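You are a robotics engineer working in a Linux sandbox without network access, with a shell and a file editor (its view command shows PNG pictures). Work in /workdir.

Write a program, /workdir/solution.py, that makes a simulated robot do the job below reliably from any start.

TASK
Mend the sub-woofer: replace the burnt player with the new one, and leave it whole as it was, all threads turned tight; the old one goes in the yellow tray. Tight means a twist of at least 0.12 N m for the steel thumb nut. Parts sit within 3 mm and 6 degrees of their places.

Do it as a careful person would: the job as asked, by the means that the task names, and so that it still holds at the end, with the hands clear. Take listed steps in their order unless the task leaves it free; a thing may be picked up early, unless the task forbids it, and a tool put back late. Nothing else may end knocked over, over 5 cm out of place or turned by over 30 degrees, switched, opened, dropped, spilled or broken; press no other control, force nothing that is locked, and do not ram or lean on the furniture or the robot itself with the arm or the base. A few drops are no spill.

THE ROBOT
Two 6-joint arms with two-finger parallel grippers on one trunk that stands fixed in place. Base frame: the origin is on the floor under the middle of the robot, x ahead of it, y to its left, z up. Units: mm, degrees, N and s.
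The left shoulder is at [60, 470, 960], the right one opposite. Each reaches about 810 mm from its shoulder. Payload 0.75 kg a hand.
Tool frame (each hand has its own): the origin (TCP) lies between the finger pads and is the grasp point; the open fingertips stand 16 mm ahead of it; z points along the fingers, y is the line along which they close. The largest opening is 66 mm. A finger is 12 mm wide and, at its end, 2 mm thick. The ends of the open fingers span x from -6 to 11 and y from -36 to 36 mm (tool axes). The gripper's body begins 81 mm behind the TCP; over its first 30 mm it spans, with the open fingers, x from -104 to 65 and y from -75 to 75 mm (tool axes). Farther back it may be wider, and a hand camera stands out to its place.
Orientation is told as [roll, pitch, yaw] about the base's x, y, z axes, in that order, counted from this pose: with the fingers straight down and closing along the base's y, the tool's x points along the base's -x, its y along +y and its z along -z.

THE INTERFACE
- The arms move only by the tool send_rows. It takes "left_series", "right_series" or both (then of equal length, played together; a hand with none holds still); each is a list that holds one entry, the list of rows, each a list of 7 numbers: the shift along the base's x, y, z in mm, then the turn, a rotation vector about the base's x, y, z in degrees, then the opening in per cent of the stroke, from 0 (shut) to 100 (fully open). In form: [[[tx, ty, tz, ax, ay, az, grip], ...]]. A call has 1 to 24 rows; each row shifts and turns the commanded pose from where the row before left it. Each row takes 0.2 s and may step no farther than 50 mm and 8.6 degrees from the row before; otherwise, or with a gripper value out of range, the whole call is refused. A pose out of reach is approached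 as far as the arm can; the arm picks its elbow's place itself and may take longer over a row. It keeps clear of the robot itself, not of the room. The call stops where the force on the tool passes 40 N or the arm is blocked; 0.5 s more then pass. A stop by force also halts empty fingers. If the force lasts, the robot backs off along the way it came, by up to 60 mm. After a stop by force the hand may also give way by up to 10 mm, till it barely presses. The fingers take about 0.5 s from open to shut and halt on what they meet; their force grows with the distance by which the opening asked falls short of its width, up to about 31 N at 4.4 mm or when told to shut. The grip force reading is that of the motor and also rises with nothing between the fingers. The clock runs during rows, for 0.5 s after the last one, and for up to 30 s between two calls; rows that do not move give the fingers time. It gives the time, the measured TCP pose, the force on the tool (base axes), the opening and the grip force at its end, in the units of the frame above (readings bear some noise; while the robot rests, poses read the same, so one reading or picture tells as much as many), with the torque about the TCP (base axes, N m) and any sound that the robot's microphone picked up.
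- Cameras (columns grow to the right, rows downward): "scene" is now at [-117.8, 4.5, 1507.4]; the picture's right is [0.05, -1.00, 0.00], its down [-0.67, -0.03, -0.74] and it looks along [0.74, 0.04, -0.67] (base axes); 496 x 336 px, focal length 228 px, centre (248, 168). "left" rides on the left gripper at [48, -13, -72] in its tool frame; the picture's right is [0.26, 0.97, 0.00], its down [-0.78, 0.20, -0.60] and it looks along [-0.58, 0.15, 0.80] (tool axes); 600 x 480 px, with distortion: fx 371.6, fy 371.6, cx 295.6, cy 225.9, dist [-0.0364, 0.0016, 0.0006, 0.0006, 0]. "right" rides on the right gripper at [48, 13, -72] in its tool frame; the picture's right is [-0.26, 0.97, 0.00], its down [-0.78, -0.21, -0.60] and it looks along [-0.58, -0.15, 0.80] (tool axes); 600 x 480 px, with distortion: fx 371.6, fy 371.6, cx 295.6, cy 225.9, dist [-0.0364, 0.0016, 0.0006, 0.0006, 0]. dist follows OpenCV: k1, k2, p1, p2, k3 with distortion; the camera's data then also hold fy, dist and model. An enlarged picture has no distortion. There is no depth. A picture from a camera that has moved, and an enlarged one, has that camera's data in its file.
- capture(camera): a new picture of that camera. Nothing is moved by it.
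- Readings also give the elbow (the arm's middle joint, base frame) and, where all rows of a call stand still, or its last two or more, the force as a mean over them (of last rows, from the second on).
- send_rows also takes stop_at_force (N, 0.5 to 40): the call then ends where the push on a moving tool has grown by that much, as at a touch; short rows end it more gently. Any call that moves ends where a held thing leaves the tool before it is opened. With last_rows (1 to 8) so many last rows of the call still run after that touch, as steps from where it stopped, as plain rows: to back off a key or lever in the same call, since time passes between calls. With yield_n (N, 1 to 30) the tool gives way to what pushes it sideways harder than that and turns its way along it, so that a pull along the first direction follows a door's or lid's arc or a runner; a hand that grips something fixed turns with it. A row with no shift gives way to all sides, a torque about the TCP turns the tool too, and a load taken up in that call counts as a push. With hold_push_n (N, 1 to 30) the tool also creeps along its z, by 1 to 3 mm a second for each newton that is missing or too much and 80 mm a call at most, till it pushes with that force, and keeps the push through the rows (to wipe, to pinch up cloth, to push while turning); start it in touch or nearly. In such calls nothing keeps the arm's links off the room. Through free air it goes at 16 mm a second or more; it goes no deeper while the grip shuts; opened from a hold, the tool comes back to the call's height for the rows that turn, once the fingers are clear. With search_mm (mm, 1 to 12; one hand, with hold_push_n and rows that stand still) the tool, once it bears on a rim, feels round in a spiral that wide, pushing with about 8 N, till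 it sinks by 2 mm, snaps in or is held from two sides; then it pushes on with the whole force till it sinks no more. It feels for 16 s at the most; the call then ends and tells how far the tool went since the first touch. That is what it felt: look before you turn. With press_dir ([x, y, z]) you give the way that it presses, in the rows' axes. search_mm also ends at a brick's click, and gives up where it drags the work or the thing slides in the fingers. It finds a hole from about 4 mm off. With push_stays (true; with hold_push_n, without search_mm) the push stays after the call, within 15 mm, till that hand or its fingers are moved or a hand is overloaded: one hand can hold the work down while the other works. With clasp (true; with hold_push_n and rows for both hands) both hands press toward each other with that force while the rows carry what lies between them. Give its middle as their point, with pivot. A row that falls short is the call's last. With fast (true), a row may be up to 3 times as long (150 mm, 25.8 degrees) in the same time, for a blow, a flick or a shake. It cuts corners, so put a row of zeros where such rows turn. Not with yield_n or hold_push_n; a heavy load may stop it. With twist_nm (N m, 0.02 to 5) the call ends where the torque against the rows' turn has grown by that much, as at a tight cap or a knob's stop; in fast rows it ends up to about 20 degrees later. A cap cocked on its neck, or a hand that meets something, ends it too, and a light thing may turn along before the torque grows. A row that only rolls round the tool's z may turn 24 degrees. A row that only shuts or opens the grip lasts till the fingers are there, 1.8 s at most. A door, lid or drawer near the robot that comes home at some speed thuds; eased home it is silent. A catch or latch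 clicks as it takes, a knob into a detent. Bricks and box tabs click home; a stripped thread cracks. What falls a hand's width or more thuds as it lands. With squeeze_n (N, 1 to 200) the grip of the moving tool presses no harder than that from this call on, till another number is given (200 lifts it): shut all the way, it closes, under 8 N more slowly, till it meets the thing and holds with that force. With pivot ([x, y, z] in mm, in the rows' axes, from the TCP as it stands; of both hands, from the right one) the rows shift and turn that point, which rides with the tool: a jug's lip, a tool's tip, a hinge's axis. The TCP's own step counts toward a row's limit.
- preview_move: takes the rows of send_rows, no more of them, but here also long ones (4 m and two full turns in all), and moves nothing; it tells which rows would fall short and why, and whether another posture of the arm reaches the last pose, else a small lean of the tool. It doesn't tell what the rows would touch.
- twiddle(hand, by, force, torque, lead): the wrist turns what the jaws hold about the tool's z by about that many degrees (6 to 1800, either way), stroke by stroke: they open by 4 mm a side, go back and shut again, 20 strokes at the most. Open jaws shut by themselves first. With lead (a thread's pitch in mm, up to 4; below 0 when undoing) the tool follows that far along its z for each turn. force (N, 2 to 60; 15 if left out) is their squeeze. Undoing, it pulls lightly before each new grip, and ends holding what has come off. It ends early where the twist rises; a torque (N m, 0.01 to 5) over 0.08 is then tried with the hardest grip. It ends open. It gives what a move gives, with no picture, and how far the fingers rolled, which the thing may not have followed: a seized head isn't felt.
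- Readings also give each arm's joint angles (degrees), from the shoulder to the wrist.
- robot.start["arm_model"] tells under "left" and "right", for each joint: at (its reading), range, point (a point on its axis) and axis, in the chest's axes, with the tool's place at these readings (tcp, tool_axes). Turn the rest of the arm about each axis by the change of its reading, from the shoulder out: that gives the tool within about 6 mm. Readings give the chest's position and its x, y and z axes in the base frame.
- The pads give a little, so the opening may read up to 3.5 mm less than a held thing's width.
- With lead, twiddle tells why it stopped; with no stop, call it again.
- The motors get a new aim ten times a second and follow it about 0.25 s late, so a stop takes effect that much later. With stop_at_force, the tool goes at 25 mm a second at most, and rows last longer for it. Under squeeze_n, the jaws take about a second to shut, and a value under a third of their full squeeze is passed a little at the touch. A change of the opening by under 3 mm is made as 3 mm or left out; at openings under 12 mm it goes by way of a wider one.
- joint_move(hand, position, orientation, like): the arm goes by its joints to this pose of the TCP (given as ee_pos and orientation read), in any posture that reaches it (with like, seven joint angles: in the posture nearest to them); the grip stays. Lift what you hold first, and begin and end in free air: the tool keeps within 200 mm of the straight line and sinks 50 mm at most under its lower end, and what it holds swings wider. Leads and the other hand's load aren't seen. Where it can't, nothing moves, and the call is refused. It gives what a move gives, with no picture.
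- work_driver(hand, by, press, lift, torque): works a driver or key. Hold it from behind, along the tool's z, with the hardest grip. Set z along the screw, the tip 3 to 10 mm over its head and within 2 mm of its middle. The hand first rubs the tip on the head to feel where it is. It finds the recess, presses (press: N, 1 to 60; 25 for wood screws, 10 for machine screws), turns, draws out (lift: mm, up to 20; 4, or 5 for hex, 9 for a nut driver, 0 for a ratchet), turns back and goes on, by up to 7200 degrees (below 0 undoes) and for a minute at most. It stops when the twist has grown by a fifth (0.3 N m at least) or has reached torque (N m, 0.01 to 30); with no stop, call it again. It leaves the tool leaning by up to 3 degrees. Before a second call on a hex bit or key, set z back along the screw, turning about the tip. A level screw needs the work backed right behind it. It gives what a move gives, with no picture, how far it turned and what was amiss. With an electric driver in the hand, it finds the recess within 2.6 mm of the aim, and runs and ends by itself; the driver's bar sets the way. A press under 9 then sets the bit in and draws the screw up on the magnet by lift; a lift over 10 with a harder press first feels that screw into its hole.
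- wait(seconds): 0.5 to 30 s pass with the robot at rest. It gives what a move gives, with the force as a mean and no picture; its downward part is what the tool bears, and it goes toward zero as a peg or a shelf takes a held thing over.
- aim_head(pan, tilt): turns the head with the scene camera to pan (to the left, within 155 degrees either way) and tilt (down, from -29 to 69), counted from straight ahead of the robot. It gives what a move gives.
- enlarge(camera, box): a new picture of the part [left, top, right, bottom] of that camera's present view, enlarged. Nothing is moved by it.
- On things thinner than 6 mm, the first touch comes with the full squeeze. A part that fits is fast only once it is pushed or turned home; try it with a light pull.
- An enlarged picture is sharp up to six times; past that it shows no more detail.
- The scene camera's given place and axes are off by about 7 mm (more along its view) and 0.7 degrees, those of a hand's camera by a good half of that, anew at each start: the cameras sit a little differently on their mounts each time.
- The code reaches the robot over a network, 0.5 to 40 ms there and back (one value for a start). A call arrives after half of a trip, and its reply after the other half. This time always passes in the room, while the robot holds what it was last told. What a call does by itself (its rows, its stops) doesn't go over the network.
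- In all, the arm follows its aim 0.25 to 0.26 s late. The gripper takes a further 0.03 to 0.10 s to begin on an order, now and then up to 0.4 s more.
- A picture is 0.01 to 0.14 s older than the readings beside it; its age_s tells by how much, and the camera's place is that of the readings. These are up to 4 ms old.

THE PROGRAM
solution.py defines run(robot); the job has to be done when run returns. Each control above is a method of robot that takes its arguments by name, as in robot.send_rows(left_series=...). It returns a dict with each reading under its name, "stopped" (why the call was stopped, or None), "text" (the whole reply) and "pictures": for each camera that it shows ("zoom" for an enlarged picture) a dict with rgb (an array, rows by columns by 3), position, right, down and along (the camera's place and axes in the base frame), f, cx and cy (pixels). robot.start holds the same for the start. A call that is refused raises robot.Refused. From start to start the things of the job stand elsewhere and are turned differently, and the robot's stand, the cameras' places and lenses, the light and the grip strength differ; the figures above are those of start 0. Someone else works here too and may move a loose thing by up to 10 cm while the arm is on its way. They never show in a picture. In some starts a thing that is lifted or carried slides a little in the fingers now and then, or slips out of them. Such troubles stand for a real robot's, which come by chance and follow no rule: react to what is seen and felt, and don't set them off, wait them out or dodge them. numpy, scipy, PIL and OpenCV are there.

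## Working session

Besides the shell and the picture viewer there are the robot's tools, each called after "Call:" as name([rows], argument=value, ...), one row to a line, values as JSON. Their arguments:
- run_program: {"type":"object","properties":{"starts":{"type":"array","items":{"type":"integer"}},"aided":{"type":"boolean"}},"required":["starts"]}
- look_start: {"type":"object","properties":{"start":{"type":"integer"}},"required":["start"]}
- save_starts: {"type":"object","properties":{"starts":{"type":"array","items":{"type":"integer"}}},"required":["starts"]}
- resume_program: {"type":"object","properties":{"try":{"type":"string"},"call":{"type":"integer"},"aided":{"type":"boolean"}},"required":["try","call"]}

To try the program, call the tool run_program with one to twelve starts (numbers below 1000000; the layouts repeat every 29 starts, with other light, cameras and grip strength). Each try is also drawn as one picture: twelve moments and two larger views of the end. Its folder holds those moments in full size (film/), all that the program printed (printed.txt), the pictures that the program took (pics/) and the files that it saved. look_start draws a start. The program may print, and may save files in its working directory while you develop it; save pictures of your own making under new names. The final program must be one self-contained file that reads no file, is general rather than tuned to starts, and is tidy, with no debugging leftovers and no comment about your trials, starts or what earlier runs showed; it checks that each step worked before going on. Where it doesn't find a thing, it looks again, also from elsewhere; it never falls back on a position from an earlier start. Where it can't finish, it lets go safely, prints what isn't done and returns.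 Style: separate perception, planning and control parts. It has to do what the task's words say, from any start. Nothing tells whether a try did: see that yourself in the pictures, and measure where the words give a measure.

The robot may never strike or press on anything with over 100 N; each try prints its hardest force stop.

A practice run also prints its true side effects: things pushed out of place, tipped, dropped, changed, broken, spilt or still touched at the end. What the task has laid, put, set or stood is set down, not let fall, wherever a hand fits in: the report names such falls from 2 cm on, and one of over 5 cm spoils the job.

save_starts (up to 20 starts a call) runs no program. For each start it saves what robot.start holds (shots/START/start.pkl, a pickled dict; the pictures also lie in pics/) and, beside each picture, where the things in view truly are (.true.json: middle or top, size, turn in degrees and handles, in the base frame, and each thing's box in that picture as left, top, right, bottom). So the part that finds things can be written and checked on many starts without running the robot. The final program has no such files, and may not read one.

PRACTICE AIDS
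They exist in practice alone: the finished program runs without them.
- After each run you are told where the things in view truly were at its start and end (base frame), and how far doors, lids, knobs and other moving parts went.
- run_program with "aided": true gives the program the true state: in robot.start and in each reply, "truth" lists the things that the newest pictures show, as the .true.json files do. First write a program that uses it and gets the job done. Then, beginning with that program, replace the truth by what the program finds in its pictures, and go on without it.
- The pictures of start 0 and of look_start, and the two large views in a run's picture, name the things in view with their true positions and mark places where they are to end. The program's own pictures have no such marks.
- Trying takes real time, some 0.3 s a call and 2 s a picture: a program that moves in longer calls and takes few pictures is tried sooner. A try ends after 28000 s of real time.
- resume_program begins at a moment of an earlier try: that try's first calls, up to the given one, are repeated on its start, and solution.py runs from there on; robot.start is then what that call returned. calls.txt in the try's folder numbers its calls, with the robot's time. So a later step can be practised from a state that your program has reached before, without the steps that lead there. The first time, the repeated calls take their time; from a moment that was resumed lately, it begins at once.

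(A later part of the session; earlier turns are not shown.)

```bash
cd /workdir && cat src/g_plan.py src/d_world.py
```

```text
# ======================================================================================
# Planning
# ======================================================================================

CRUISE = 180.  # the height over the table that fingers and loads keep on their way
LEAST_SLACK, EASY_SLACK = 16., 55.  # an arm that is nearly stretched moves in jerks and misreads forces
STAND_FRONT = 256.  # the x behind which a lowered gripper meets the robot's own stand
LEANS = np.arange(-50, 51, 10)
FIT_FORCE, CABINET_WEIGHT = 25., 17.  # N
NUT_RESTS = [(-70., 3.), (-20., 3.)]  # where the nuts and the clamp frame wait in the open cabinet
FRAME_RESTS = np.array([shift(*PORT, TUBE_TOP) @ spin(angle) for angle in (0, 180)])


class Relief:
    """A map of heights over the table, to tell where hands and parts have room."""

    def __init__(self, bench, but=None, booked=()):
        self.table = bench.table
        self.heights = bench.ground.copy()
        for shape, T in [(thing.shape, thing.pose) for thing in bench.resting(but)] + list(booked):
            for corners in shape.corners:
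                corners, patch = apply(T, corners), np.zeros_like(self.heights)
                cv2.fillConvexPoly(patch, cv2.convexHull(map_cells(corners)), corners[:, 2].max() - self.table)
                np.maximum(self.heights, patch, out=self.heights)
        self._grown = {0: self.heights}

    def top(self, points, margin=0):
        """The greatest height within the margin of each point."""
        if margin not in self._grown:
            self._grown[margin] = cv2.dilate(self.heights, disc(margin))
        cells = map_cells(points)
        return self._grown[margin][cells[..., 1], cells[..., 0]]

    def has_room(self, part, poses, margin, level=0.):
        outline = grid(*[np.linspace(-half, half, int(half / 5) + 2) for half in part.half], [0])
        if not part.period:
            outline, margin = np.zeros((1, 3)), margin + part.half[0]
        heights = self.top(spread_out(poses, outline), margin)
        return (np.abs(heights - level) < 1).all(-1)

    def clears(self, arm, tools, opening, margin):
        """Which of the tool poses leave fingers, gripper and forearm clear of everything."""
        fingers, body = hand_points(opening)
        wrist = arm.wrist(tools)[:, None]
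        forearm = wrist + unit(arm.shoulder - wrist) * np.arange(0, 241, 40)[:, None]
        free = np.ones(len(tools), bool)
        for points, around, above in ((spread_out(tools, fingers), margin / 5, -4),
                                      (spread_out(tools, body), margin, 6), (forearm, 35, 35)):
            free &= (points[..., 2] - self.table - self.top(points, around) > above).all(-1)
        return free


def hand_points(opening):
    """Points on the fingers, and on the rail, the cameras and the wrist behind them (tool frame)."""
    fingers = np.array([(x, side * (opening / 2 + y), TIP - h)
                        for h in (0, 6, 13, 21, 30, 42, 55, 70, 85) for side in (-1, 1)
                        for x, y in ((-2.6 - .36 * h, 0), (7.2 + .2 * h, 0), (7.2 + .2 * h, 2 + .44 * h))])
    return fingers, np.r_[grid((-32, 0, 32), np.linspace(-75, 75, 9), (-81, -105)),
                          grid((-16, 16), np.linspace(-1, 1, 7) * (opening / 2 + 42), [-68]),
                          grid((-104, -85, -66, -48, 48, 65), (-28, 0, 28), (-81, -105, -130)),
                          grid((-36, 36), (-36, 36), (-130, -160, -190, -225))]


def spread_out(poses, points):
    return np.einsum("nij,pj->npi", poses[:, :3, :3], points, optimize=True) + poses[:, None, :3, 3]


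def grasps(part, leans=(0,), slides=(0,), rocks=(0,)):
    """The tool's poses on a part, and how much of a makeshift each is. The tool may lean
    about the closing line, be slid along the part, and be rocked about the part's length."""
    choices, poses = grid(part.closings, leans, slides, rocks), []
    for closing, lean, slide, rock in choices:
        rise = 4 * np.cos(np.radians(lean)) + 5 * abs(np.sin(np.radians(lean)))
        poses.append(shift(*part.hold + (slide, 0, rise)) @ pose(turn((rock, 0, 0))) @ spin(closing)
                     @ pose(FINGERS_DOWN @ turn((0, lean, 0))) @ shift(-1.5, 0, 4 - TIP + np.radians(abs(rock)) * part.width / 2))
    return np.array(poses), np.abs(choices[:, 1:]) @ (1, 1, 2)


def within_reach(arm, tool, spare=8.):
    """The tool's pose, leaned about the fingertips as far as the arm needs to get there."""
    tip = shift(*apply(tool, TIP * UP))
    lean = tip @ pose(turn(.5 * np.cross(arm.outward(tip[:3, 3]), UP))) @ inv(tip)
    for _ in range(140):
        if arm.slack(tool) >= spare:
            break
        tool = lean @ tool
    return tool


def leaning(arm, place, roll, lean, aside=0.):
    """The turn of a tool at a place: rolled from facing outward, then leaned outward or aside from that."""
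    axis = turn(aside * UP) @ np.cross(arm.outward(place), UP)
    return turn(lean * axis) @ turn((arm.bearing(place) + roll) * UP) @ FINGERS_DOWN


def viewpoint(arm, mount, target, distance, roll=0., lean=0.):
    """A tool pose from which the hand's camera has the target in plain view."""
    sight = mount[:3, :3] @ unit((0, -.24, 1))
    for lean in np.arange(lean, 75, 2):
        R = leaning(arm, target, roll, lean)
        tool = pose(R, target - R @ (mount[:3, 3] + distance * sight))
        if arm.slack(tool) > 20:
            break
    return tool


def route(arm, start, goal, height):
    """Tool poses that lead up to the height, across, and down to the goal, a row apart."""
    def describe(tool):
        lean = turn(-arm.bearing(tool[:3, 3]) * UP) @ np.cross(-UP, tool[:3, 2])
        return np.r_[tool[:3, 3], unit(lean) * (180 - tilt(tool)), arm.roll(tool)]

    def build(state):
        return pose(turn(arm.bearing(state[:3]) * UP) @ turn(state[3:6]) @ turn(state[6] * UP) @ FINGERS_DOWN, state[:3])

    corners = np.array([describe(start)] * 2 + [describe(goal)] * 2)
    corners[1:3, 2] = np.maximum(corners[1:3, 2], height)
    poses = []
    for here, there, pace in zip(corners, corners[1:], (20, 44, 20)):
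        change = there - here
        swing = 10 * max(norm(gap(build(here + change * (share + .1)), build(here + change * share))[3:]) for share in (0, .45, .9))
        count = int(np.ceil(max(norm(change[:3]) / pace, swing / 8) - .01))
        poses += [within_reach(arm, build(here + change * (k + 1) / count)) for k in range(count)]
        poses += poses[-1:]
    return poses


class Leg:
    """One pick and place: which arm takes the part, as standing how, by which grasp, to where."""

    def __init__(self, side, stance, grasp, makeshift, target, last):
        self.side, self.stance, self.grasp, self.makeshift = side, stance, grasp, makeshift
        self.target, self.last = target, last


class Planner:
    def __init__(self, bench, arms):
        self.bench, self.arms = bench, arms
        self.sides = list(arms)
        self.worker = None  # the arm that takes the sub-woofer apart
        self.booked = {}  # the parking place of each part
        self.shunned = []  # tool poses at which a grasp has failed

    def costs(self, part, poses, choice, relief, spare=0.):
        """What it costs to hold a part at each pose, by arm and grasp; infinite where it can't be."""
        holds, makeshift = choice
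        tools = np.asarray(poses).reshape(-1, 1, 4, 4) @ holds
        raised = tools.copy()
        raised[..., 2, 3] = np.minimum(tools[..., 2, 3] + 100, relief.table + CRUISE + 2 * TIP)
        alike = [np.abs(tools - tool)[..., :3, :] < (.1, .1, .1, 8) for tool in self.shunned]
        failures = sum(same.all((-1, -2)) + .6 * same[..., 3].all(-1) for same in alike)
        costs = np.full((len(tools), len(self.arms), len(holds)), np.inf)
        for index, arm in enumerate(self.arms.values()):
            roll, slack = np.abs(arm.roll(tools)), arm.slack(shift(z=part.depth + 15) @ tools)
            near = np.linalg.norm((arm.wrist(tools) - arm.shoulder)[..., :2], axis=-1)
            fine = (slack > LEAST_SLACK + spare) & (roll < 135 - spare) & (near > 215 + spare)
            fine &= tools[..., 0, 3] - 80 * tools[..., 0, 2] > STAND_FRONT + spare
            fine &= np.abs(arm.bend(raised) - 65) < 45 - min(spare, 0) / 2
            if fine.any():
                fine[fine] = relief.clears(arm, tools[fine], part.gape, 10 + spare)
            price = makeshift + (roll / 30) ** 2 + np.maximum(EASY_SLACK - slack, 0) + 50 * failures
            costs[:, index] = np.where(fine, price, np.inf)
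        return costs

    def stances(self, part):
        """Turns of a part that don't matter, or that the closing fingers will give it, and their costs."""
        if part.seated:
            return [(np.eye(4), 0)]
        if not part.period:
            return [(spin(angle), 25 * bool(angle) + abs(angle) / 3) for angle in range(-90, 90, 15)]
        if not part.plumb:
            middle = shift(z=part.height * 2 / 3)
            return [(middle @ spin(swing) @ pose(turn((rock, 0, 0))) @ inv(middle), 8 * abs(rock) + 5 * abs(swing))
                    for rock, swing in grid((0, -8, 8, -16, 16, -24, 24), (0, -15, 15))]
        return [(np.eye(4), 0)]

    def booked_relief(self, part):
        return Relief(self.bench, part, [(other.shape, T) for other, T in self.booked.items() if other is not part])

    def free_spots(self, part, headings, margin, pitch=15):
        """The poses on the bare table where a part has room, also from the places booked for others.
        The clamp frame has its rest in the open cabinet as well."""
        relief = self.booked_relief(part)
        places = grid(np.arange(*MAP_X, pitch), np.arange(*MAP_Y, pitch), [self.bench.table])
        places = places[relief.top(places, margin) == 0]
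        poses = np.array([shift(*place) @ spin(angle) for place in places for angle in headings]).reshape(-1, 4, 4)
        poses = poses[relief.has_room(part, poses, margin)]
        if part is self.bench.frame and not self.bench.panel.seated:
            return np.r_[poses, self.bench.woofer.pose @ FRAME_RESTS]
        return poses

    def choice(self, part, relief):
        """The grasps worth weighing for a part; the last is the one by which a hand holds it, if one does."""
        choices = [grasps(part, LEANS)]
        if part.held:
            choices.append(([part.leg.grasp], [part.leg.makeshift]))
        elif part is self.bench.frame and not part.seated:
            more = grasps(part, LEANS, (0, -12, 12, -24, 24, -36, 36), (0, -8, 8, -16, 16))
            best = self.eased_costs(part, [part.pose], more, relief).min((0, 1)).argsort()[:12]
            choices.append([column[best] for column in more])
        return [np.concatenate(column) for column in zip(*choices)]

    def eased_costs(self, *question):
        return np.minimum(self.costs(*question), self.costs(*question, -6) + 60)

    def leg(self, part, goals, prices=0.):
        """The first leg of the cheapest way to one of the goals, if need be by way of the table."""
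        relief, goals = Relief(self.bench, part), np.reshape(goals, (-1, 4, 4))
        holds, makeshift = choice = self.choice(part, relief)
        turns, turn_costs = map(np.array, zip(*self.stances(part)))
        take, direct = (self.eased_costs(part, poses, choice, relief) + np.reshape(extra, (-1, 1, 1))
                        for poses, extra in ((part.pose @ turns, turn_costs), (goals, prices)))
        if part.plumb:
            take[..., (makeshift > 0) & part.seated] = np.inf
            direct[..., (makeshift > 0) & any(norm(self.bench.off_seat(part, goal)[:3]) < 10 for goal in goals[:1])] = np.inf
        if part.held:
            take[:] = np.inf
            take[0, self.sides.index(part.leg.side), -1] = 0
        put, targets = direct, goals
        for bearable, margin, spare, pitch in ((120, 25, 8, 25), (500, 13, 0, 15)):
            if len(goals) and (take.min(0) + put.min(0)).min() > bearable:
                spots = self.free_spots(part, range(0, 360, 20 if part.period else 45), margin, pitch)
                stop, targets = self.costs(part, spots, choice, relief, spare), np.r_[goals, spots]
                for _ in range(2):
                    put = np.r_[direct, stop + (stop + put.min(0)).min((1, 2), keepdims=True) + 80]
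        total = take.min(0) + put.min(0, initial=np.inf)
        if not np.isfinite(total.min()):
            raise NoRoom(f"no way was found to move the {part.name}")
        arm, grasp = np.unravel_index(total.argmin(), total.shape)
        stance, target = take[:, arm, grasp].argmin(), put[:, arm, grasp].argmin()
        return Leg(self.sides[arm], turns[stance], holds[grasp], makeshift[grasp], targets[target], target < len(goals))

    def deepened(self, arm, part, hold):
        """A grasp that goes past the underside of the thin clamp frame, as far as there is room."""
        if part is not self.bench.frame:
            return hold
        holds = np.array([hold @ shift(z=depth) for depth in (4.5, 2, 0)])
        free = Relief(self.bench, part).clears(arm, shift(z=-3) @ part.pose @ holds[:-1], part.gape, 4)
        return holds[np.argmax([*free, True])]

    def book(self, part, cramped=True):
        """Books a place on the table for a seated part, near its seat and well clear of other things."""
        relief = self.booked_relief(part)
        seat = self.bench.woofer.pose @ part.seat
        tools = shift(z=part.depth + 15) @ seat @ grasps(part)[0]
        usable = np.array([(arm.slack(tools) > LEAST_SLACK) & (abs(arm.roll(tools)) < 125) & (side == self.worker)
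                           for side, arm in self.arms.items()])
        for margin, spare, pitch in ((26, 12, 15), (20, 8, 15), (13, 2, 10), (10, -2, 7.5))[:4 if cramped else 2]:
            spots = self.free_spots(part, heading(seat) + np.arange(-120, 121, 2 * pitch), margin, pitch)
            if part is self.bench.panel and margin >= 20:  # no leaning hand could fetch it if it were pushed away
                spots = spots[self.arms[self.worker].slack(spots @ grasps(part)[0][0]) > 120]
            costs = np.where(usable, self.costs(part, spots, grasps(part), relief, spare), np.inf).min((1, 2))
            costs += [norm(gap(spot, seat)) / 5 + max(STAND_FRONT + 80 - apply(spot, part.hold)[0], 0) / 2 for spot in spots]
            if np.isfinite(costs).any():
                self.booked[part] = spots[costs.argmin()]
                return self.booked[part]
        raise NoRoom(f"there is no room on the table for the {part.name}")

    def slide_is_free(self, goals, margin):
        woofer, relief = self.bench.woofer, Relief(self.bench, self.bench.woofer)
        free = relief.has_room(woofer, goals, margin)
        for share in (.3, .6):
            free &= relief.has_room(woofer, share * goals + (1 - share) * woofer.pose, 0)
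        return free

    def working_place(self, wanted):
        """The nearest place for the sub-woofer where the arm with more room reaches every part
        upright and with the slack wanted, and that leaves room for the face panel."""
        bench, box = self.bench, self.bench.woofer.pose
        if self.worker is None:
            spots = self.free_spots(bench.frame, (0, 90), 30) @ grasps(bench.frame)[0][0]
            self.worker = max(self.arms, key=lambda side: np.sum(self.arms[side].slack(spots) > 30))
        tools = np.array([shift(z=part.depth + 15) @ part.seat @ grasps(part)[0][0]
                          for part in (bench.panel, bench.frame, *bench.knobs, *bench.nuts)])
        steps = sorted(grid(np.arange(-200, 201, 5), np.arange(-200, 201, 5)), key=norm)
        places = np.array([shift(*step) @ box for step in steps])
        slack = self.arms[self.worker].slack(places[:, None] @ tools).min(1)
        if slack[0] > max(wanted - 15, LEAST_SLACK + 4):
            places = places[:1]
        else:
            places = places[np.abs(slack - wanted) < 3]
            places = places[self.slide_is_free(places, 18)]
        for place in places[:25:8]:
            with bench.woofer.supposed_at(place), suppress(NoRoom):
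                self.book(bench.panel, cramped=wanted < 2 * LEAST_SLACK)
                self.booked[bench.woofer] = place
                return place
        raise NoRoom("the sub-woofer can't be brought within reach")

    def slide(self, goal):
        """The arm and the grasp on the port's ring by which to slide the sub-woofer to the goal."""
        woofer, choice = self.bench.woofer, grasps(self.bench.woofer, LEANS)
        costs = (self.costs(woofer, [woofer.pose], choice, Relief(self.bench))
                 + self.costs(woofer, [goal], choice, Relief(self.bench, woofer)))[0]
        if not np.isfinite(costs.min()):
            raise Mishap("the sub-woofer is out of reach")
        arm, grasp = np.unravel_index(costs.argmin(), costs.shape)
        return self.sides[arm], choice[0][grasp]

    def steadying(self, arm, part, puller):
        """The pose of shut fingers that best keeps the cabinet from tipping while another tool pulls at a part."""
        if part is self.bench.panel:
            spots = grid(CRADLE[0] + np.arange(-10, 23, 4), [CRADLE[1]], [PANEL_TOP + 1])
        else:
            spots = grid(np.arange(-90, 21, 10), (-60, -15, 0, 15), [PANEL_TOP])
        edges, distances = np.r_[np.eye(2), -np.eye(2)], np.tile(self.bench.panel.half, 2)
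        tipping = FIT_FORCE * (distances + edges @ apply(part.seat, part.hold)[:2]) - CABINET_WEIGHT * distances
        tools, costs = [], []
        for spot in spots:
            place = apply(self.bench.woofer.pose, spot)
            for roll, lean, aside in grid((-45, 0, 45), (50, 56, 62), (-25, 25)):
                R = leaning(arm, place, roll - aside, lean, aside)
                lowest = min(grid((-2.6, 7.2), (-2, 2), [TIP]), key=lambda corner: R[2] @ corner)
                tools.append(pose(R, place - R @ lowest))
                costs.append((tipping / (distances + edges @ spot[:2])).max() + lean / 10)
        tools, other = np.array(tools), cKDTree(apply(puller, np.concatenate(hand_points(part.width))))
        swept = np.concatenate([points - back * UP for points in hand_points(0) for back in (0, 40, 80)])
        room = other.query(spread_out(shift(z=10) @ tools, swept), distance_upper_bound=45)[0].min(1)
        fine = (room > 22) & (arm.slack(tools) > 25) & (arm.bend(tools) > 20)
        fine &= Relief(self.bench).clears(arm, shift(z=2) @ tools, 0, 10)
        if not fine.any():
            raise Mishap("the other hand can't hold the sub-woofer down")
        return tools[np.where(fine, costs + np.maximum(40 - room, 0), np.inf).argmin()]


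# ======================================================================================
# The world as it is believed to be
# ======================================================================================

class Mishap(Exception):
    """A step did not go as expected."""


class NoRoom(Mishap):
    """No place was found for a thing, or no way to get it there."""


class Lost(Mishap):
    """A thing is not where it was believed to be."""

    def __init__(self, part):
        super().__init__(f"the {part.name} is not where it was expected")
        self.part = part


class Part:
    """A loose thing, where it is, and how it is handled.

    It stands on the table or rides on a carrier: the sub-woofer or a hand. `hold` is the place
    of the fingertips on it, `width` the opening read there, `closings` the headings of the hand.
    It meets its mates `depth` above its `seat`, and if it is `plumb`, only an upright hand gets it on and off."""

    def __init__(self, name, shape, seat=(0, 0, 0), hold=(0, 0, 0), width=0., depth=0.,
                 closings=(0, 180), plumb=True, period=360, clearance=16):
        self.name, self.shape, self.seat = name, shape, shift(*seat)
        self.hold, self.width, self.depth = np.array(hold, float), width, depth
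        self.closings, self.plumb = closings, plumb
        self.period = period  # it looks the same after this turn; 0 if it is round
        corners = np.concatenate(shape.corners)
        self.half, self.height = np.abs(corners[:, :2]).max(0), corners[:, 2].max()
        self.gape = min(width + clearance, 66.)
        self.carrier, self.local, self.seated = None, None, False
        self.leg, self.gripped = None, None  # the plan by which it was last taken, and its pose in the tool then

    @property
    def pose(self):
        return self.local if self.carrier is None else self.carrier.pose @ self.local

    @property
    def held(self):
        return self.carrier is not None and not isinstance(self.carrier, Part)

    @property
    def proud(self):
        """How far a seated part still is from being home."""
        return self.local[2, 3] - self.seat[2, 3]

    def place(self, T, carrier=None):
        self.local = T if carrier is None else inv(carrier.pose) @ T
        self.carrier, self.seated = carrier, False


class Woofer(Part):
    """The cabinet. Its place is part of the calibration, as the arms are gauged against it."""

    def __init__(self, calibration):
        super().__init__("sub-woofer", cabinet_shape(), hold=(*PORT, 143.3), width=57.4,
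                         closings=range(0, 360, 10))
        self.calibration = calibration

    @property
    def pose(self):
        return self.calibration.box()

    @contextmanager
    def supposed_at(self, T):
        believed = self.calibration.state.copy()
        self.calibration.state[-4:-2] = T[:2, 3]
        try:
            yield
        finally:
            self.calibration.state = believed


class Bench:
    """All the things of the job."""

    def __init__(self, calibration):
        self.woofer = Woofer(calibration)
        self.knobs = [Part(f"knob {n + 1}", knob_shape(), (*at, 143), (0, 0, 4), 17.1, 11, period=0)
                      for n, at in enumerate(SHAFTS)]
        self.panel = Part("face panel", panel_shape(), (0, 0, DECK), (*PORT, 32.3), 57.4, 15, (90, 270))
        self.nuts = [Part(f"thumb nut {n + 1}", nut_shape(), (*at, 125), (0, 0, 4), 19.4, 11, period=0)
                     for n, at in enumerate(STUDS)]
        self.frame = Part("clamp frame", frame_shape(), (*CRADLE, 119), (0, 0, .8), 36.8, 24, period=180, clearance=8.5)
        self.old, self.new = (Part(name, player_shape(new), (*CRADLE, DECK), (0, 0, 16), 20.9, 4, plumb=False)
                              for name, new in (("burnt player", False), ("new player", True)))
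        self.tray = Part("yellow tray", tray_shape(), period=180)
        self.parts = [*self.knobs, self.panel, *self.nuts, self.frame, self.old]
        for part in self.parts:
            self.seat(part)
        self.parts += [self.new, self.tray]
        self.flat = [self.panel, self.frame]
        self.ground = None  # a map of the table and of what else stands on it

    @property
    def table(self):
        return self.woofer.pose[2, 3]

    def seat(self, part, proud=0.):
        part.carrier, part.local, part.seated = self.woofer, shift(z=proud) @ part.seat, True

    def floors(self, part):
        """The heights over the table at which a part may have come to stand."""
        if part in (self.tray, self.panel) or self.ground is None:
            return [0]
        return [0, PANEL_TOP] if self.panel.seated else [0, DECK, PANEL_TOP - DECK]

    def footing(self, part):
        """A part's place, at the height of what it stands on."""
        x, y, z = part.pose[:3, 3]
        return np.array([x, y, min(self.table + np.array(self.floors(part)), key=lambda floor: abs(floor - z))])

    def on_table(self, part):
        return part.carrier is None and tilt(part.pose) < 8 and part.pose[2, 3] < self.table + 12

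    def off_seat(self, part, T=None):
        """The shift and the turn by which a part, or a pose of it, is out of its seat."""
        return gap(part.pose if T is None else T, self.woofer.pose @ part.seat)

    def assembly(self):
        """The cabinet with the parts that are in their seats, as one shape."""
        shape = Shape(2.).join(self.woofer.shape, (0, 0, 0))
        for part in self.parts:
            if part.seated:
                shape.join(part.shape, part.local[:3, 3])
        return shape

    def resting(self, but=None):
        """The things whose place is known and that no hand holds."""
        return [thing for thing in (self.woofer, *self.parts) if thing is not but and thing.pose is not None
                and (thing.carrier is None or thing.carrier is self.woofer and but is not self.woofer)]
```

```bash
cd /workdir && cat src/i_eyes.py src/j_skills.py
```

```text
# ======================================================================================
# Looking: taking pictures from the right places, and keeping the beliefs up to date
# ======================================================================================

TABLE_GUESS = 740.
FOUND, SURE = .42, .6  # the least scores at which a thing counts as seen, and as found where it wasn't expected


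class Eyes:
    def __init__(self, robot, bench, hands, calibration):
        self.robot, self.bench, self.hands, self.calibration = robot, bench, hands, calibration
        self.scene_fix = np.eye(4)  # brings the scene camera into line with the hands

    # ---- pictures

    def zoomed(self, camera, view, points):
        """An enlarged picture of these points (camera frame), if they are in the camera's view."""
        pixels, size = view.project(points), (view.width, view.height)
        low, high = np.clip(pixels.min(0), 0, size), np.clip(pixels.max(0), 0, size)
        if (high - low).min() < 20:
            return view
        return View(self.robot.enlarge(camera=camera, box=[int(value) for value in (*low, *high)])["pictures"]["zoom"])

    def scene(self, centre, reach):
        view = View(self.robot.capture(camera="scene")["pictures"]["scene"])
        corners = centre + grid((-1, 1), (-1, 1), (0, 1)) * np.r_[np.broadcast_to(reach, 2), 40]
        view = self.zoomed("scene", view, apply(inv(self.scene_fix @ view.read), corners))
        view.pose = self.scene_fix @ view.read
        return view

    def through(self, hand, of_load=False):
        view, mount = View(self.robot.capture(camera=hand.side)["pictures"][hand.side]), self.calibration.mount(hand.side)
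        view.pose = hand.pose @ mount
        view.screens.append((finger_shape(hand.opening, .7), inv(mount)))
        if hand.load and not of_load:
            view.screens.append((hand.load.shape, inv(mount) @ hand.load.local))
        return view

    def look_at(self, hand, target, distance, roll=0., lean=0.):
        tool = viewpoint(hand.arm, hand.told_mount, target, distance, roll, lean)
        while apply(tool, TIP * UP)[2] < self.bench.table + CRUISE + 10:
            distance += 10
            tool = viewpoint(hand.arm, hand.told_mount, target, distance, roll, lean)
        hand.grip = 100.
        hand.travel(tool)
        return self.through(hand)

    def views_around(self, centre):
        """Views for a search, nearest first, each with the middle and the radius of what it covers."""
        for hand in self.hands.values():
            hand.retire()
        centre = np.r_[centre[:2], self.bench.table]
        tiles = sorted(grid((330, 560), np.arange(-460, 461, 230), [centre[2]]), key=lambda tile: norm(tile - centre))
        for tile in [centre] + tiles:
            yield self.scene(tile, 170), tile, 135
        for tile in [centre] + tiles[:6]:
            for hand in sorted(self.hands.values(), key=lambda hand: norm(tile - hand.arm.shoulder)):
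                if 330 < norm(tile - hand.arm.shoulder) < 800 and not hand.load:
                    view = self.look_at(hand, tile, 340)
                    hand.retire()
                    yield view, tile, 150

    # ---- the sub-woofer

    def spot_woofer(self, view, centre, radius, rise):
        shape = self.bench.assembly()
        score, T = best_standing(view, shape, overhead_guesses(view, shape, centre, radius, range(0, 360, 4)), rise)
        return level(T) if score > FOUND - .07 else None

    def survey(self):
        """Finds the things of the job, gauges both arms against the sub-woofer and maps the table."""
        for hand in self.hands.values():
            hand.restate_aim()
            hand.retire()
        for pan in (0, 35, -35):
            self.robot.aim_head(pan=pan, tilt=52)
            middle = apply(spin(pan), (460, 0, TABLE_GUESS))
            wide = self.scene(middle, (280, 600))
            box = self.spot_woofer(wide, middle, 400, 3)
            if box is not None:
                box = self.spot_woofer(self.scene(apply(box, DECK * UP), 150), box[:3, 3], 40, 5)
            if box is not None:
                break
        else:
            raise Mishap("the sub-woofer was not found")
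        self.calibration.state[-4:] = *box[:3, 3], heading(box)
        for hand in sorted(self.hands.values(), key=lambda hand: norm(box[:3, 3] - hand.arm.shoulder)):
            self.gauge(hand)
        self.scene_fix = self.calibration.box() @ inv(box) @ self.scene_fix
        wide.pose = self.scene_fix @ wide.read
        middle[2] = self.bench.table
        for part in (self.bench.tray, self.bench.new):
            self.seek(part, part.pose[:3, 3] if self.spot(wide, part, middle, 400) else middle)
        self.bench.ground = ground_map(wide, self.bench.resting(), self.bench.table)

    def gauge(self, hand):
        """Learns where the camera sits from the fingers, then the arm's errors from several views."""
        stations = (280, 0, 0), (230, 55, 5), (230, -55, 5), (190, 0, 25), (170, 0, 0)
        best = 0.
        for station in stations:
            self.look_at(hand, apply(self.calibration.box(), PANEL_TOP * UP), *station)
            views, shapes = [], []
            for opening in (36, Hand.STROKE):
                hand.set_grip(opening)
                views.insert(0, View(self.robot.capture(camera=hand.side)["pictures"][hand.side]))
                shapes.insert(0, finger_shape(hand.opening))
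            score, seen = fit_fingers(views, shapes, inv(hand.told_mount))
            if score > best:
                best, self.calibration.mounts[hand.side] = score, inv(seen)
            if best > .6:
                break
        for station in stations:
            self.sight(hand, self.look_at(hand, apply(self.calibration.box(), PANEL_TOP * UP), *station), 0)
        hand.retire()

    def sight(self, hand, view=None, doubt=1.5):
        """Measures the sub-woofer from a hand's camera. It may have slid by `doubt` mm, or been moved."""
        whole, shape, calibration = view or self.through(hand), self.bench.assembly(), self.calibration
        view = whole.behind(part for part in self.bench.parts if part.carrier is self.bench.woofer and not part.seated)
        frame = inv(calibration.mount(hand.side))

        def best_fit(reach):
            expected = inv(view.pose) @ calibration.box()
            starts = [expected] + (swivel_guesses(view, shape, expected, reach) if reach else [])
            return max((refine(view, shape, expected, frame, (20, 20, 20, 6, 6, 6) if not doubt else (8, 8, 3, 1, 1, 4), start)
                        for start in starts), key=lambda fit: fit.merit)

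        fit = best_fit(0)
        if fit.merit < .62 or not doubt:
            fit = best_fit(70)
        if fit.merit < FOUND:
            box = self.spot_woofer(view, calibration.box()[:3, 3], 140, 2)
            if box is not None:
                calibration.move_box(box)
                fit = best_fit(20)
        if fit.merit < FOUND:
            raise Lost(self.bench.woofer)
        sighting = hand.side, hand.read, hand.joints, fit, frame
        calibration.doubt_box(doubt, doubt / 2)
        if calibration.surprise(*sighting) > 6:
            calibration.doubt_box(15, 6)
        calibration.learn(*sighting)
        whole.pose = hand.pose @ calibration.mount(hand.side)
        return whole

    def inspect(self, hand):
        """Measures the sub-woofer from where all of it is in view."""
        self.sight(hand, self.look_at(hand, apply(self.calibration.box(), PANEL_TOP * UP), 210))

    # ---- loose parts

    def accept(self, view, part, guesses, rise, lean=.7, least=FOUND):
        """Takes the best of the guesses for the part's place, if the picture bears it out.
        Less will do where it is just as believed, so that a part may be half hidden."""
        others = [other.pose[:3, 3] for other in self.bench.resting(part) if other.width == part.width]
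        guesses = [guess for guess in guesses if all(norm(guess[:3, 3] - other) > 14 for other in others)]
        score, T = best_standing(view, part.shape, guesses, rise, lean)
        unmoved = T is not None and part.pose is not None and norm(gap(T, part.pose)[:6 if part.period else 3]) < 4
        if score < least - .12 * unmoved:
            return False
        T = level(T) @ slope(T) if part in self.bench.flat else level(T)
        if part.pose is not None and part.period < 360:
            change = heading(T) - heading(part.pose)
            T = T @ spin((wrap(change, part.period) if part.period else 0) - change)
        aboard = T[2, 3] > self.bench.table + DECK - 10 and part is not self.bench.panel
        part.place(T, self.bench.woofer if aboard else None)
        return True

    def spot(self, view, part, centre, radius):
        """Looks for a part that stands within the radius of the centre and at its level, or that lies as before."""
        guesses = overhead_guesses(view, part.shape, centre, radius, np.arange(0, part.period or 1, 5))
        if part.pose is not None:
            guesses.append(level(pose(part.pose[:3, :3], np.r_[part.pose[:2, 3], centre[2]])))
        if part not in self.bench.flat:
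            return self.accept(view, part, guesses, .3)
        return self.accept(view, part, guesses + guesses_near(view, part.shape, part.pose), 1, 2, (FOUND + SURE) / 2)

    def search(self, view, part, centre, radius):
        """Looks for a part at every level over a place of the table, and for a flat one also askew."""
        if part not in self.bench.flat:
            return any(self.spot(view, part, centre + floor * UP, radius) for floor in self.bench.floors(part))
        centres = [centre + height * UP for height in (0, 28, 55, DECK + 2, DECK + 25)]
        return self.accept(view, part, askew_guesses(view, part.shape, centres, radius, np.arange(0, part.period, 5)), 10, 8, SURE)

    def confirm(self, hand, part):
        """Measures a thing from close by, where it is believed to be."""
        view = self.through(hand)
        if self.bench.woofer in (part, part.carrier):
            self.sight(hand, view)
        if not (part is self.bench.woofer or part.seated or self.accept(view, part, guesses_near(view, part.shape, part.pose), 2)):
            raise Lost(part)

    def locate(self, hand, part):
        """Looks for a part from well above the place where it was last seen."""
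        place = self.bench.footing(part)
        if not self.spot(self.look_at(hand, place + part.height * UP, 200 + part.half[0]), part, place, 120):
            raise Lost(part)

    def review(self, near):
        """Has the scene camera check the loose things that someone may have moved to or from a place."""
        for part in (self.bench.tray, self.bench.new):
            place = self.bench.footing(part)
            if part.carrier is None and norm(place - near) < 300 and not self.spot(self.scene(place, 170), part, place, 120):
                self.seek(part, place)

    def find_again(self, part):
        """Looks for a thing that has gone: first from over its last place, then everywhere."""
        bench, place = self.bench, part.pose[:3, 3]
        hand = min(self.hands.values(), key=lambda hand: norm(hand.pose[:3, 3] - place))
        if hand.load:
            return self.seek(part, place)
        if part is not bench.panel and norm(bench.off_seat(part)[:2]) < 30 and self.in_seat(hand, part):
            return
        centre = np.r_[place[:2], bench.table]
        views = (self.look_at(hand, centre + 50 * UP, 230 + part.half[0], *station) for station in ((0, 0), (60, 10), (-60, 10)))
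        if not any(self.search(view, part, centre, 120) for view in views):
            self.seek(part, place)
        off = bench.off_seat(part)
        if norm(off[:2]) < 12 and (not part.period or part is bench.panel and off[2] < 6):
            bench.seat(part, THREAD_LENGTH * (part in bench.nuts))

    def in_seat(self, hand, part):
        """Finds the sub-woofer anew, and tells whether the part is in its seat there."""
        bench, place = self.bench, part.pose
        try:
            view = self.sight(hand, self.look_at(hand, np.r_[place[:2, 3], bench.table + DECK], 190))
        except Lost:
            self.seek(bench.woofer, place[:3, 3])
            return True
        if part is bench.woofer:
            return True
        if not part.seated:
            bench.seat(part, THREAD_LENGTH * (part in bench.nuts))
        score, T = best_standing(view, part.shape, [part.pose])
        if score < FOUND - .1 or norm(gap(T, part.pose)[:3]) > 3:
            part.place(place)
        return part.seated

    def seek(self, part, near):
        """Searches the whole table for a thing."""
        for view, centre, radius in self.views_around(near):
            if part is self.bench.woofer:
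                box = self.spot_woofer(view, centre, radius + 100, 2)
                if box is not None:
                    return self.calibration.move_box(box)
            elif self.search(view, part, centre, radius):
                return
        raise Mishap(f"the {part.name} was not found")

    def check_load(self, hand, part, held, standing=False):
        """How a part sits between the fingers. One view tells little of its depth, but while the
        part is still standing its height is known, and later it can only have slid downward."""
        view, camera = self.through(hand, of_load=True), inv(self.calibration.mount(hand.side))
        pads = shift(1.5, 0, TIP - 4)
        if standing:
            spread, starts = (2.5, .6, .15, .4, .6, 1.5), grid((0, -3, 3), [0], [0], [0])
        elif part is self.bench.panel:
            spread, starts = (1, .3, 2, 2, 5, 4), grid([0], (0, 3), (0, -5, 5), (0, -3, 3, -6, 6))
        elif part.period:
            spread, starts = (2, .3, 2, 1, 5, 1.5), grid((0, -3, 3), (0, 3, 6), (0, -5, 5), [0])
        else:
            spread, starts = (.3, .2, 1, .2, .4, 1), grid([0], (0, 2.5, 5), [0], [0])
        starts = [camera @ pads @ motion((x, 0, z, 0, swing, roll)) @ inv(pads) @ held for x, z, swing, roll in starts]
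        fit = max((refine(view, part.shape, camera @ held, camera @ pads, spread, start) for start in starts),
                  key=lambda fit: fit.merit)
        return inv(camera) @ fit.T if fit.merit > .37 else held


# ======================================================================================
# Control: handling the parts
# ======================================================================================

STROKE_TURN = 44.  # what the fingers can turn a nut by without touching the player
TIGHT = .12  # N m


class Skills:
    def __init__(self, bench, hands, eyes, planner):
        self.bench, self.hands, self.eyes, self.planner = bench, hands, eyes, planner

    def call_hand(self, side):
        for hand in self.hands.values():
            if hand.side != side:
                hand.retire()
        return self.hands[side]

    # ---- picking and placing

    def grasp(self, hand, part, hold):
        """Shuts the fingers on a part, with the tool at `hold` in the part's frame."""
        over = max(part.height - part.hold[2], 8)
        hand.grip = 100 * part.gape / Hand.STROKE
        hand.travel(shift(z=over + 18) @ part.pose @ hold)
        self.eyes.confirm(hand, part)
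        goal, across = part.pose @ self.planner.deepened(hand.arm, part, hold), 1.3 if part.period else .8
        if part.gape < part.width + 10:
            hand.settle(shift(z=over + 4) @ goal, across, 3)
            across = 2.2
        hand.settle(goal, across, 1.2)
        hand.set_grip(0)
        if not -2 < hand.opening - part.width < 4:
            hand.set_grip(part.gape)
            raise Lost(part)

    def size_up(self, hand, part, hold):
        """Measures how a part that is still standing sits in the shut fingers."""
        slid = apply(inv(hand.pose) @ part.pose, part.hold) - apply(inv(hold), part.hold)
        part.gripped = self.eyes.check_load(hand, part, shift(slid[0], 0, slid[2]) @ inv(hold), standing=True)

    def lift(self, hand, part, height):
        """Draws the grasped part straight up by a height, and takes it along."""
        if height > 0 and not hand.pull(height, 16, 3.5):
            raise Mishap(f"the {part.name} does not come off")
        if hand.opening < part.width - 4:
            raise Lost(part)
        part.place(hand.pose @ part.gripped, hand)
        hand.load = part
        hand.rise(15)

    def pick(self, hand, part, hold):
        stance = part.leg.stance
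        self.planner.shunned.append(part.pose @ stance @ hold)
        self.grasp(hand, part, stance @ hold)
        part.local = part.local @ stance
        self.size_up(hand, part, hold)
        self.lift(hand, part, part.depth + 1 if part.seated else 5)
        self.planner.shunned.pop()

    def unplug(self, hand, part, hold):
        """Pulls a push fit off. If the cabinet starts to come along, the other hand holds it down."""
        self.grasp(hand, part, hold)
        self.size_up(hand, part, hold)
        start = hand.pose
        if not hand.pull(6, 34):
            with self.held_down(hand, part):
                if not hand.pull(6, 36, 6):
                    raise Mishap(f"the {part.name} does not come off")
                hand.ease()
        self.lift(hand, part, part.depth + 1 + hand.miss(start)[2])

    @contextmanager
    def held_down(self, puller, part):
        helper = next(hand for hand in self.hands.values() if hand is not puller)
        spot = self.planner.steadying(helper.arm, part, puller.pose)
        near, far = shift(z=10) @ spot, shift(z=10) @ spot @ shift(z=-110)
        helper.grip = 0.
        helper.travel(far)
        try:
            helper.glide(near)
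            helper.free_lag = gap(helper.aim, helper.read)
            if abs(helper.sink(spot)) > 5:
                raise Mishap("the sub-woofer's top was not felt")
            helper.bear_down(28)
            yield
        finally:
            helper.ease()
            helper.glide(near)
            helper.glide(far)
            helper.restate_aim()
            helper.grip = 100.
            helper.retire()

    def offer(self, hand, base, target, depth=0., aside=(0, 0)):
        """Lowers the load onto a target that rides on `base`; gives how high over it the load stopped."""
        part = hand.load
        relative = inv(base.pose) @ target if base else None
        hand.travel(shift(z=depth + 22) @ target @ inv(part.local))
        part.local = self.eyes.check_load(hand, part, part.gripped)
        if base:
            if part is not self.bench.panel and base is not self.bench.tray:
                self.eyes.confirm(hand, base)
            target = base.pose @ relative
        goal = target @ inv(part.local) @ shift(*aside)
        hand.settle(shift(z=depth + 5) @ goal, .4 if depth and base is self.bench.woofer else 1.5, 2)
        return hand.sink(goal, steer_above=depth - 2)

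    def mate(self, part, places, depth, play):
        """Lowers a part onto its mates till it is within `play` of one of its places; gives the hand."""
        woofer = self.bench.woofer
        hand, target = self.bring(part, lambda: woofer.pose @ np.array(places))
        place = inv(woofer.pose) @ target
        for aside in ((0, 0), (0, 0), (1.5, 0), (-1.5, 0), (0, 1.2), (0, -1.2))[:4 if part.period else 6]:
            if self.offer(hand, woofer, woofer.pose @ place, depth, aside) < play:
                return hand
            hand.rise(depth + 5)
        self.put_aside(part)
        raise Mishap(f"the {part.name} does not go into its place")

    def push_home(self, hand, part, spot):
        """Presses on a spot of a part with the shut fingertips; tells whether it is home."""
        tools = part.pose @ grasps(part)[0]
        goal = pose(tools[np.abs(hand.arm.roll(tools)).argmin(), :3, :3], apply(part.pose, spot)) @ shift(-2, 0, -TIP)
        hand.grip = 0.
        hand.travel(shift(z=20) @ goal)
        hand.settle(shift(z=6) @ goal, 1.5, 2)
        hand.sink(goal)
        home = hand.press(33) or hand.miss(goal)[2] > -1
        hand.rise(25)
        return home

    def let_go(self, hand, part):
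        hand.set_grip(part.gape)
        hand.rise(max(part.height - part.hold[2], 8) + 20)

    def release(self, hand, carrier):
        part = hand.load
        hand.ease(0)
        part.place(level(part.pose), carrier)
        hand.load = None
        self.let_go(hand, part)
        if tilt(hand.pose) < 165:
            self.eyes.look_at(hand, apply(part.pose, part.height * UP), 160)

    def bring(self, part, goals, prices=0., loosen=None):
        """Gets a part into a hand that can put it at one of the goals(); gives the hand and that goal."""
        for _ in range(4):
            leg = self.planner.leg(part, goals(), prices)
            hand = self.call_hand(leg.side)
            if part.carrier is None:
                self.eyes.locate(hand, part)
                leg = self.planner.leg(part, goals(), prices)
                hand = self.call_hand(leg.side)
            if not part.held:
                part.leg = leg
                (loosen if part.seated and loosen else self.pick)(hand, part, leg.grasp)
                leg = self.planner.leg(part, goals(), prices)
            if leg.last:
                return hand, leg.target
            self.set_down(hand, None, leg.target)
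        raise Mishap(f"the {part.name} could not be passed on")

    def set_down(self, hand, base, target):
        part = hand.load
        if abs(self.offer(hand, base, target, base.height if base is self.bench.tray else 0)) > 7.5:
            raise Mishap(f"the place for the {part.name} is not free")
        self.release(hand, base if base is self.bench.woofer else None)
        self.eyes.confirm(hand, part)

    def put_aside(self, part):
        """Sets a held part down on the nearest free place of the table."""
        spots = self.planner.free_spots(part, range(0, 360, 20), 15, 20)
        hand, spot = self.bring(part, lambda: spots, [norm(gap(spot, part.pose)[:2]) / 10 for spot in spots])
        self.set_down(hand, None, spot)

    # ---- the sub-woofer as a whole

    def slide(self, goal):
        """Slides the closed sub-woofer over the table by the ring of its port."""
        woofer = self.bench.woofer
        side, hold = self.planner.slide(goal)
        hand = self.call_hand(side)
        self.grasp(hand, woofer, hold)
        hold = inv(woofer.pose) @ hand.pose
        try:
            hand.ease()
            hand.drag(goal @ hold)
            hand.ease()
        finally:
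            self.eyes.calibration.move_box(hand.pose @ inv(hold))
        hand.set_grip(woofer.gape)
        hand.rise(35)
        self.eyes.inspect(hand)

    # ---- threads

    @staticmethod
    def on_stud(nut, angle, hold):
        """The tool's pose on a nut that is turned by an angle. The fingertips stay low as the nut rises."""
        return shift(z=-1 - .6 * nut.proud) @ nut.pose @ spin(angle) @ hold

    def spin_nut(self, hand, nut, hold, turns):
        """Turns a nut on its stud, below zero downward; stops early where it gets tight."""
        angle = np.sign(turns) * STROKE_TURN
        for count in range(round(180 * turns / angle)):
            hand.stroke(angle, self.on_stud(nut, angle / 2, hold), 2)
            self.bench.seat(nut, np.clip(nut.proud + THREAD_PITCH * angle / 180, 0, THREAD_LENGTH))
            if hand.opening < nut.width - 4:
                self.grasp(hand, nut, spin(angle / 2) @ hold)
                hand.ease()
            if count % 3 == 2:
                self.eyes.sight(hand)
            if angle < 0 and hand.twist > TIGHT and hand.wind(0, TIGHT) > TIGHT:
                return self.bench.seat(nut)

    def unscrew(self, hand, nut, hold):
        """Turns a nut till it comes off its stud, and lifts it."""
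        self.grasp(hand, nut, spin(STROKE_TURN / 2) @ hold)
        hand.ease()
        self.spin_nut(hand, nut, hold, max((THREAD_LENGTH - nut.proud) / THREAD_PITCH, .25))
        for _ in range(10):
            start = hand.pose
            if hand.pull(3, 9):
                nut.local = shift(z=-hand.miss(start)[2]) @ nut.local @ spin(STROKE_TURN / 2)
                self.size_up(hand, nut, hold)
                return self.lift(hand, nut, nut.depth + 1)
            self.spin_nut(hand, nut, hold, .5)
        raise Mishap(f"the {nut.name} does not come off")

    def start_nut(self, nut):
        """Sets a nut on its stud and turns it till the thread holds; gives the hand and its grasp."""
        places = [shift(z=THREAD_LENGTH) @ nut.seat @ spin(angle - STROKE_TURN / 2) for angle in (0, 180)]
        hand = self.mate(nut, places, nut.depth - THREAD_LENGTH, 2.5)
        hand.load = None
        self.bench.seat(nut, THREAD_LENGTH)
        hold = min(grasps(nut)[0], key=lambda hold: norm(gap(nut.pose @ hold, hand.pose)))
        for _ in range(3):
            hand.ease()
            self.spin_nut(hand, nut, hold, -2)
            start = hand.pose
            if not hand.pull(3, 8):
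                return hand, hold
            hand.sink(start)
            self.bench.seat(nut, THREAD_LENGTH)
        raise Mishap(f"the {nut.name} does not catch its thread")

    def tighten(self, hand, nut, hold):
        """Turns a nut down in small steps till it has taken more than the twist asked for in several strokes.
        The last step of a stroke doesn't count, as a finger may brush the player there."""
        firm = 0
        for count in range(30):
            hand.stroke(-STROKE_TURN, self.on_stud(nut, -STROKE_TURN / 2, hold), shares=())
            twist = 0.
            for _ in range(4):
                twist = max(twist, hand.wind(STROKE_TURN / 5, 1.1 * TIGHT))
                if firm > 1 and twist > (1.7 if firm == 2 else 1.1) * TIGHT:
                    return
            firm += twist > 1.1 * TIGHT
            hand.wind(STROKE_TURN / 5, np.inf)
            if count % 4 == 3:
                self.eyes.sight(hand)
        raise Mishap(f"the {nut.name} does not get tight")
```

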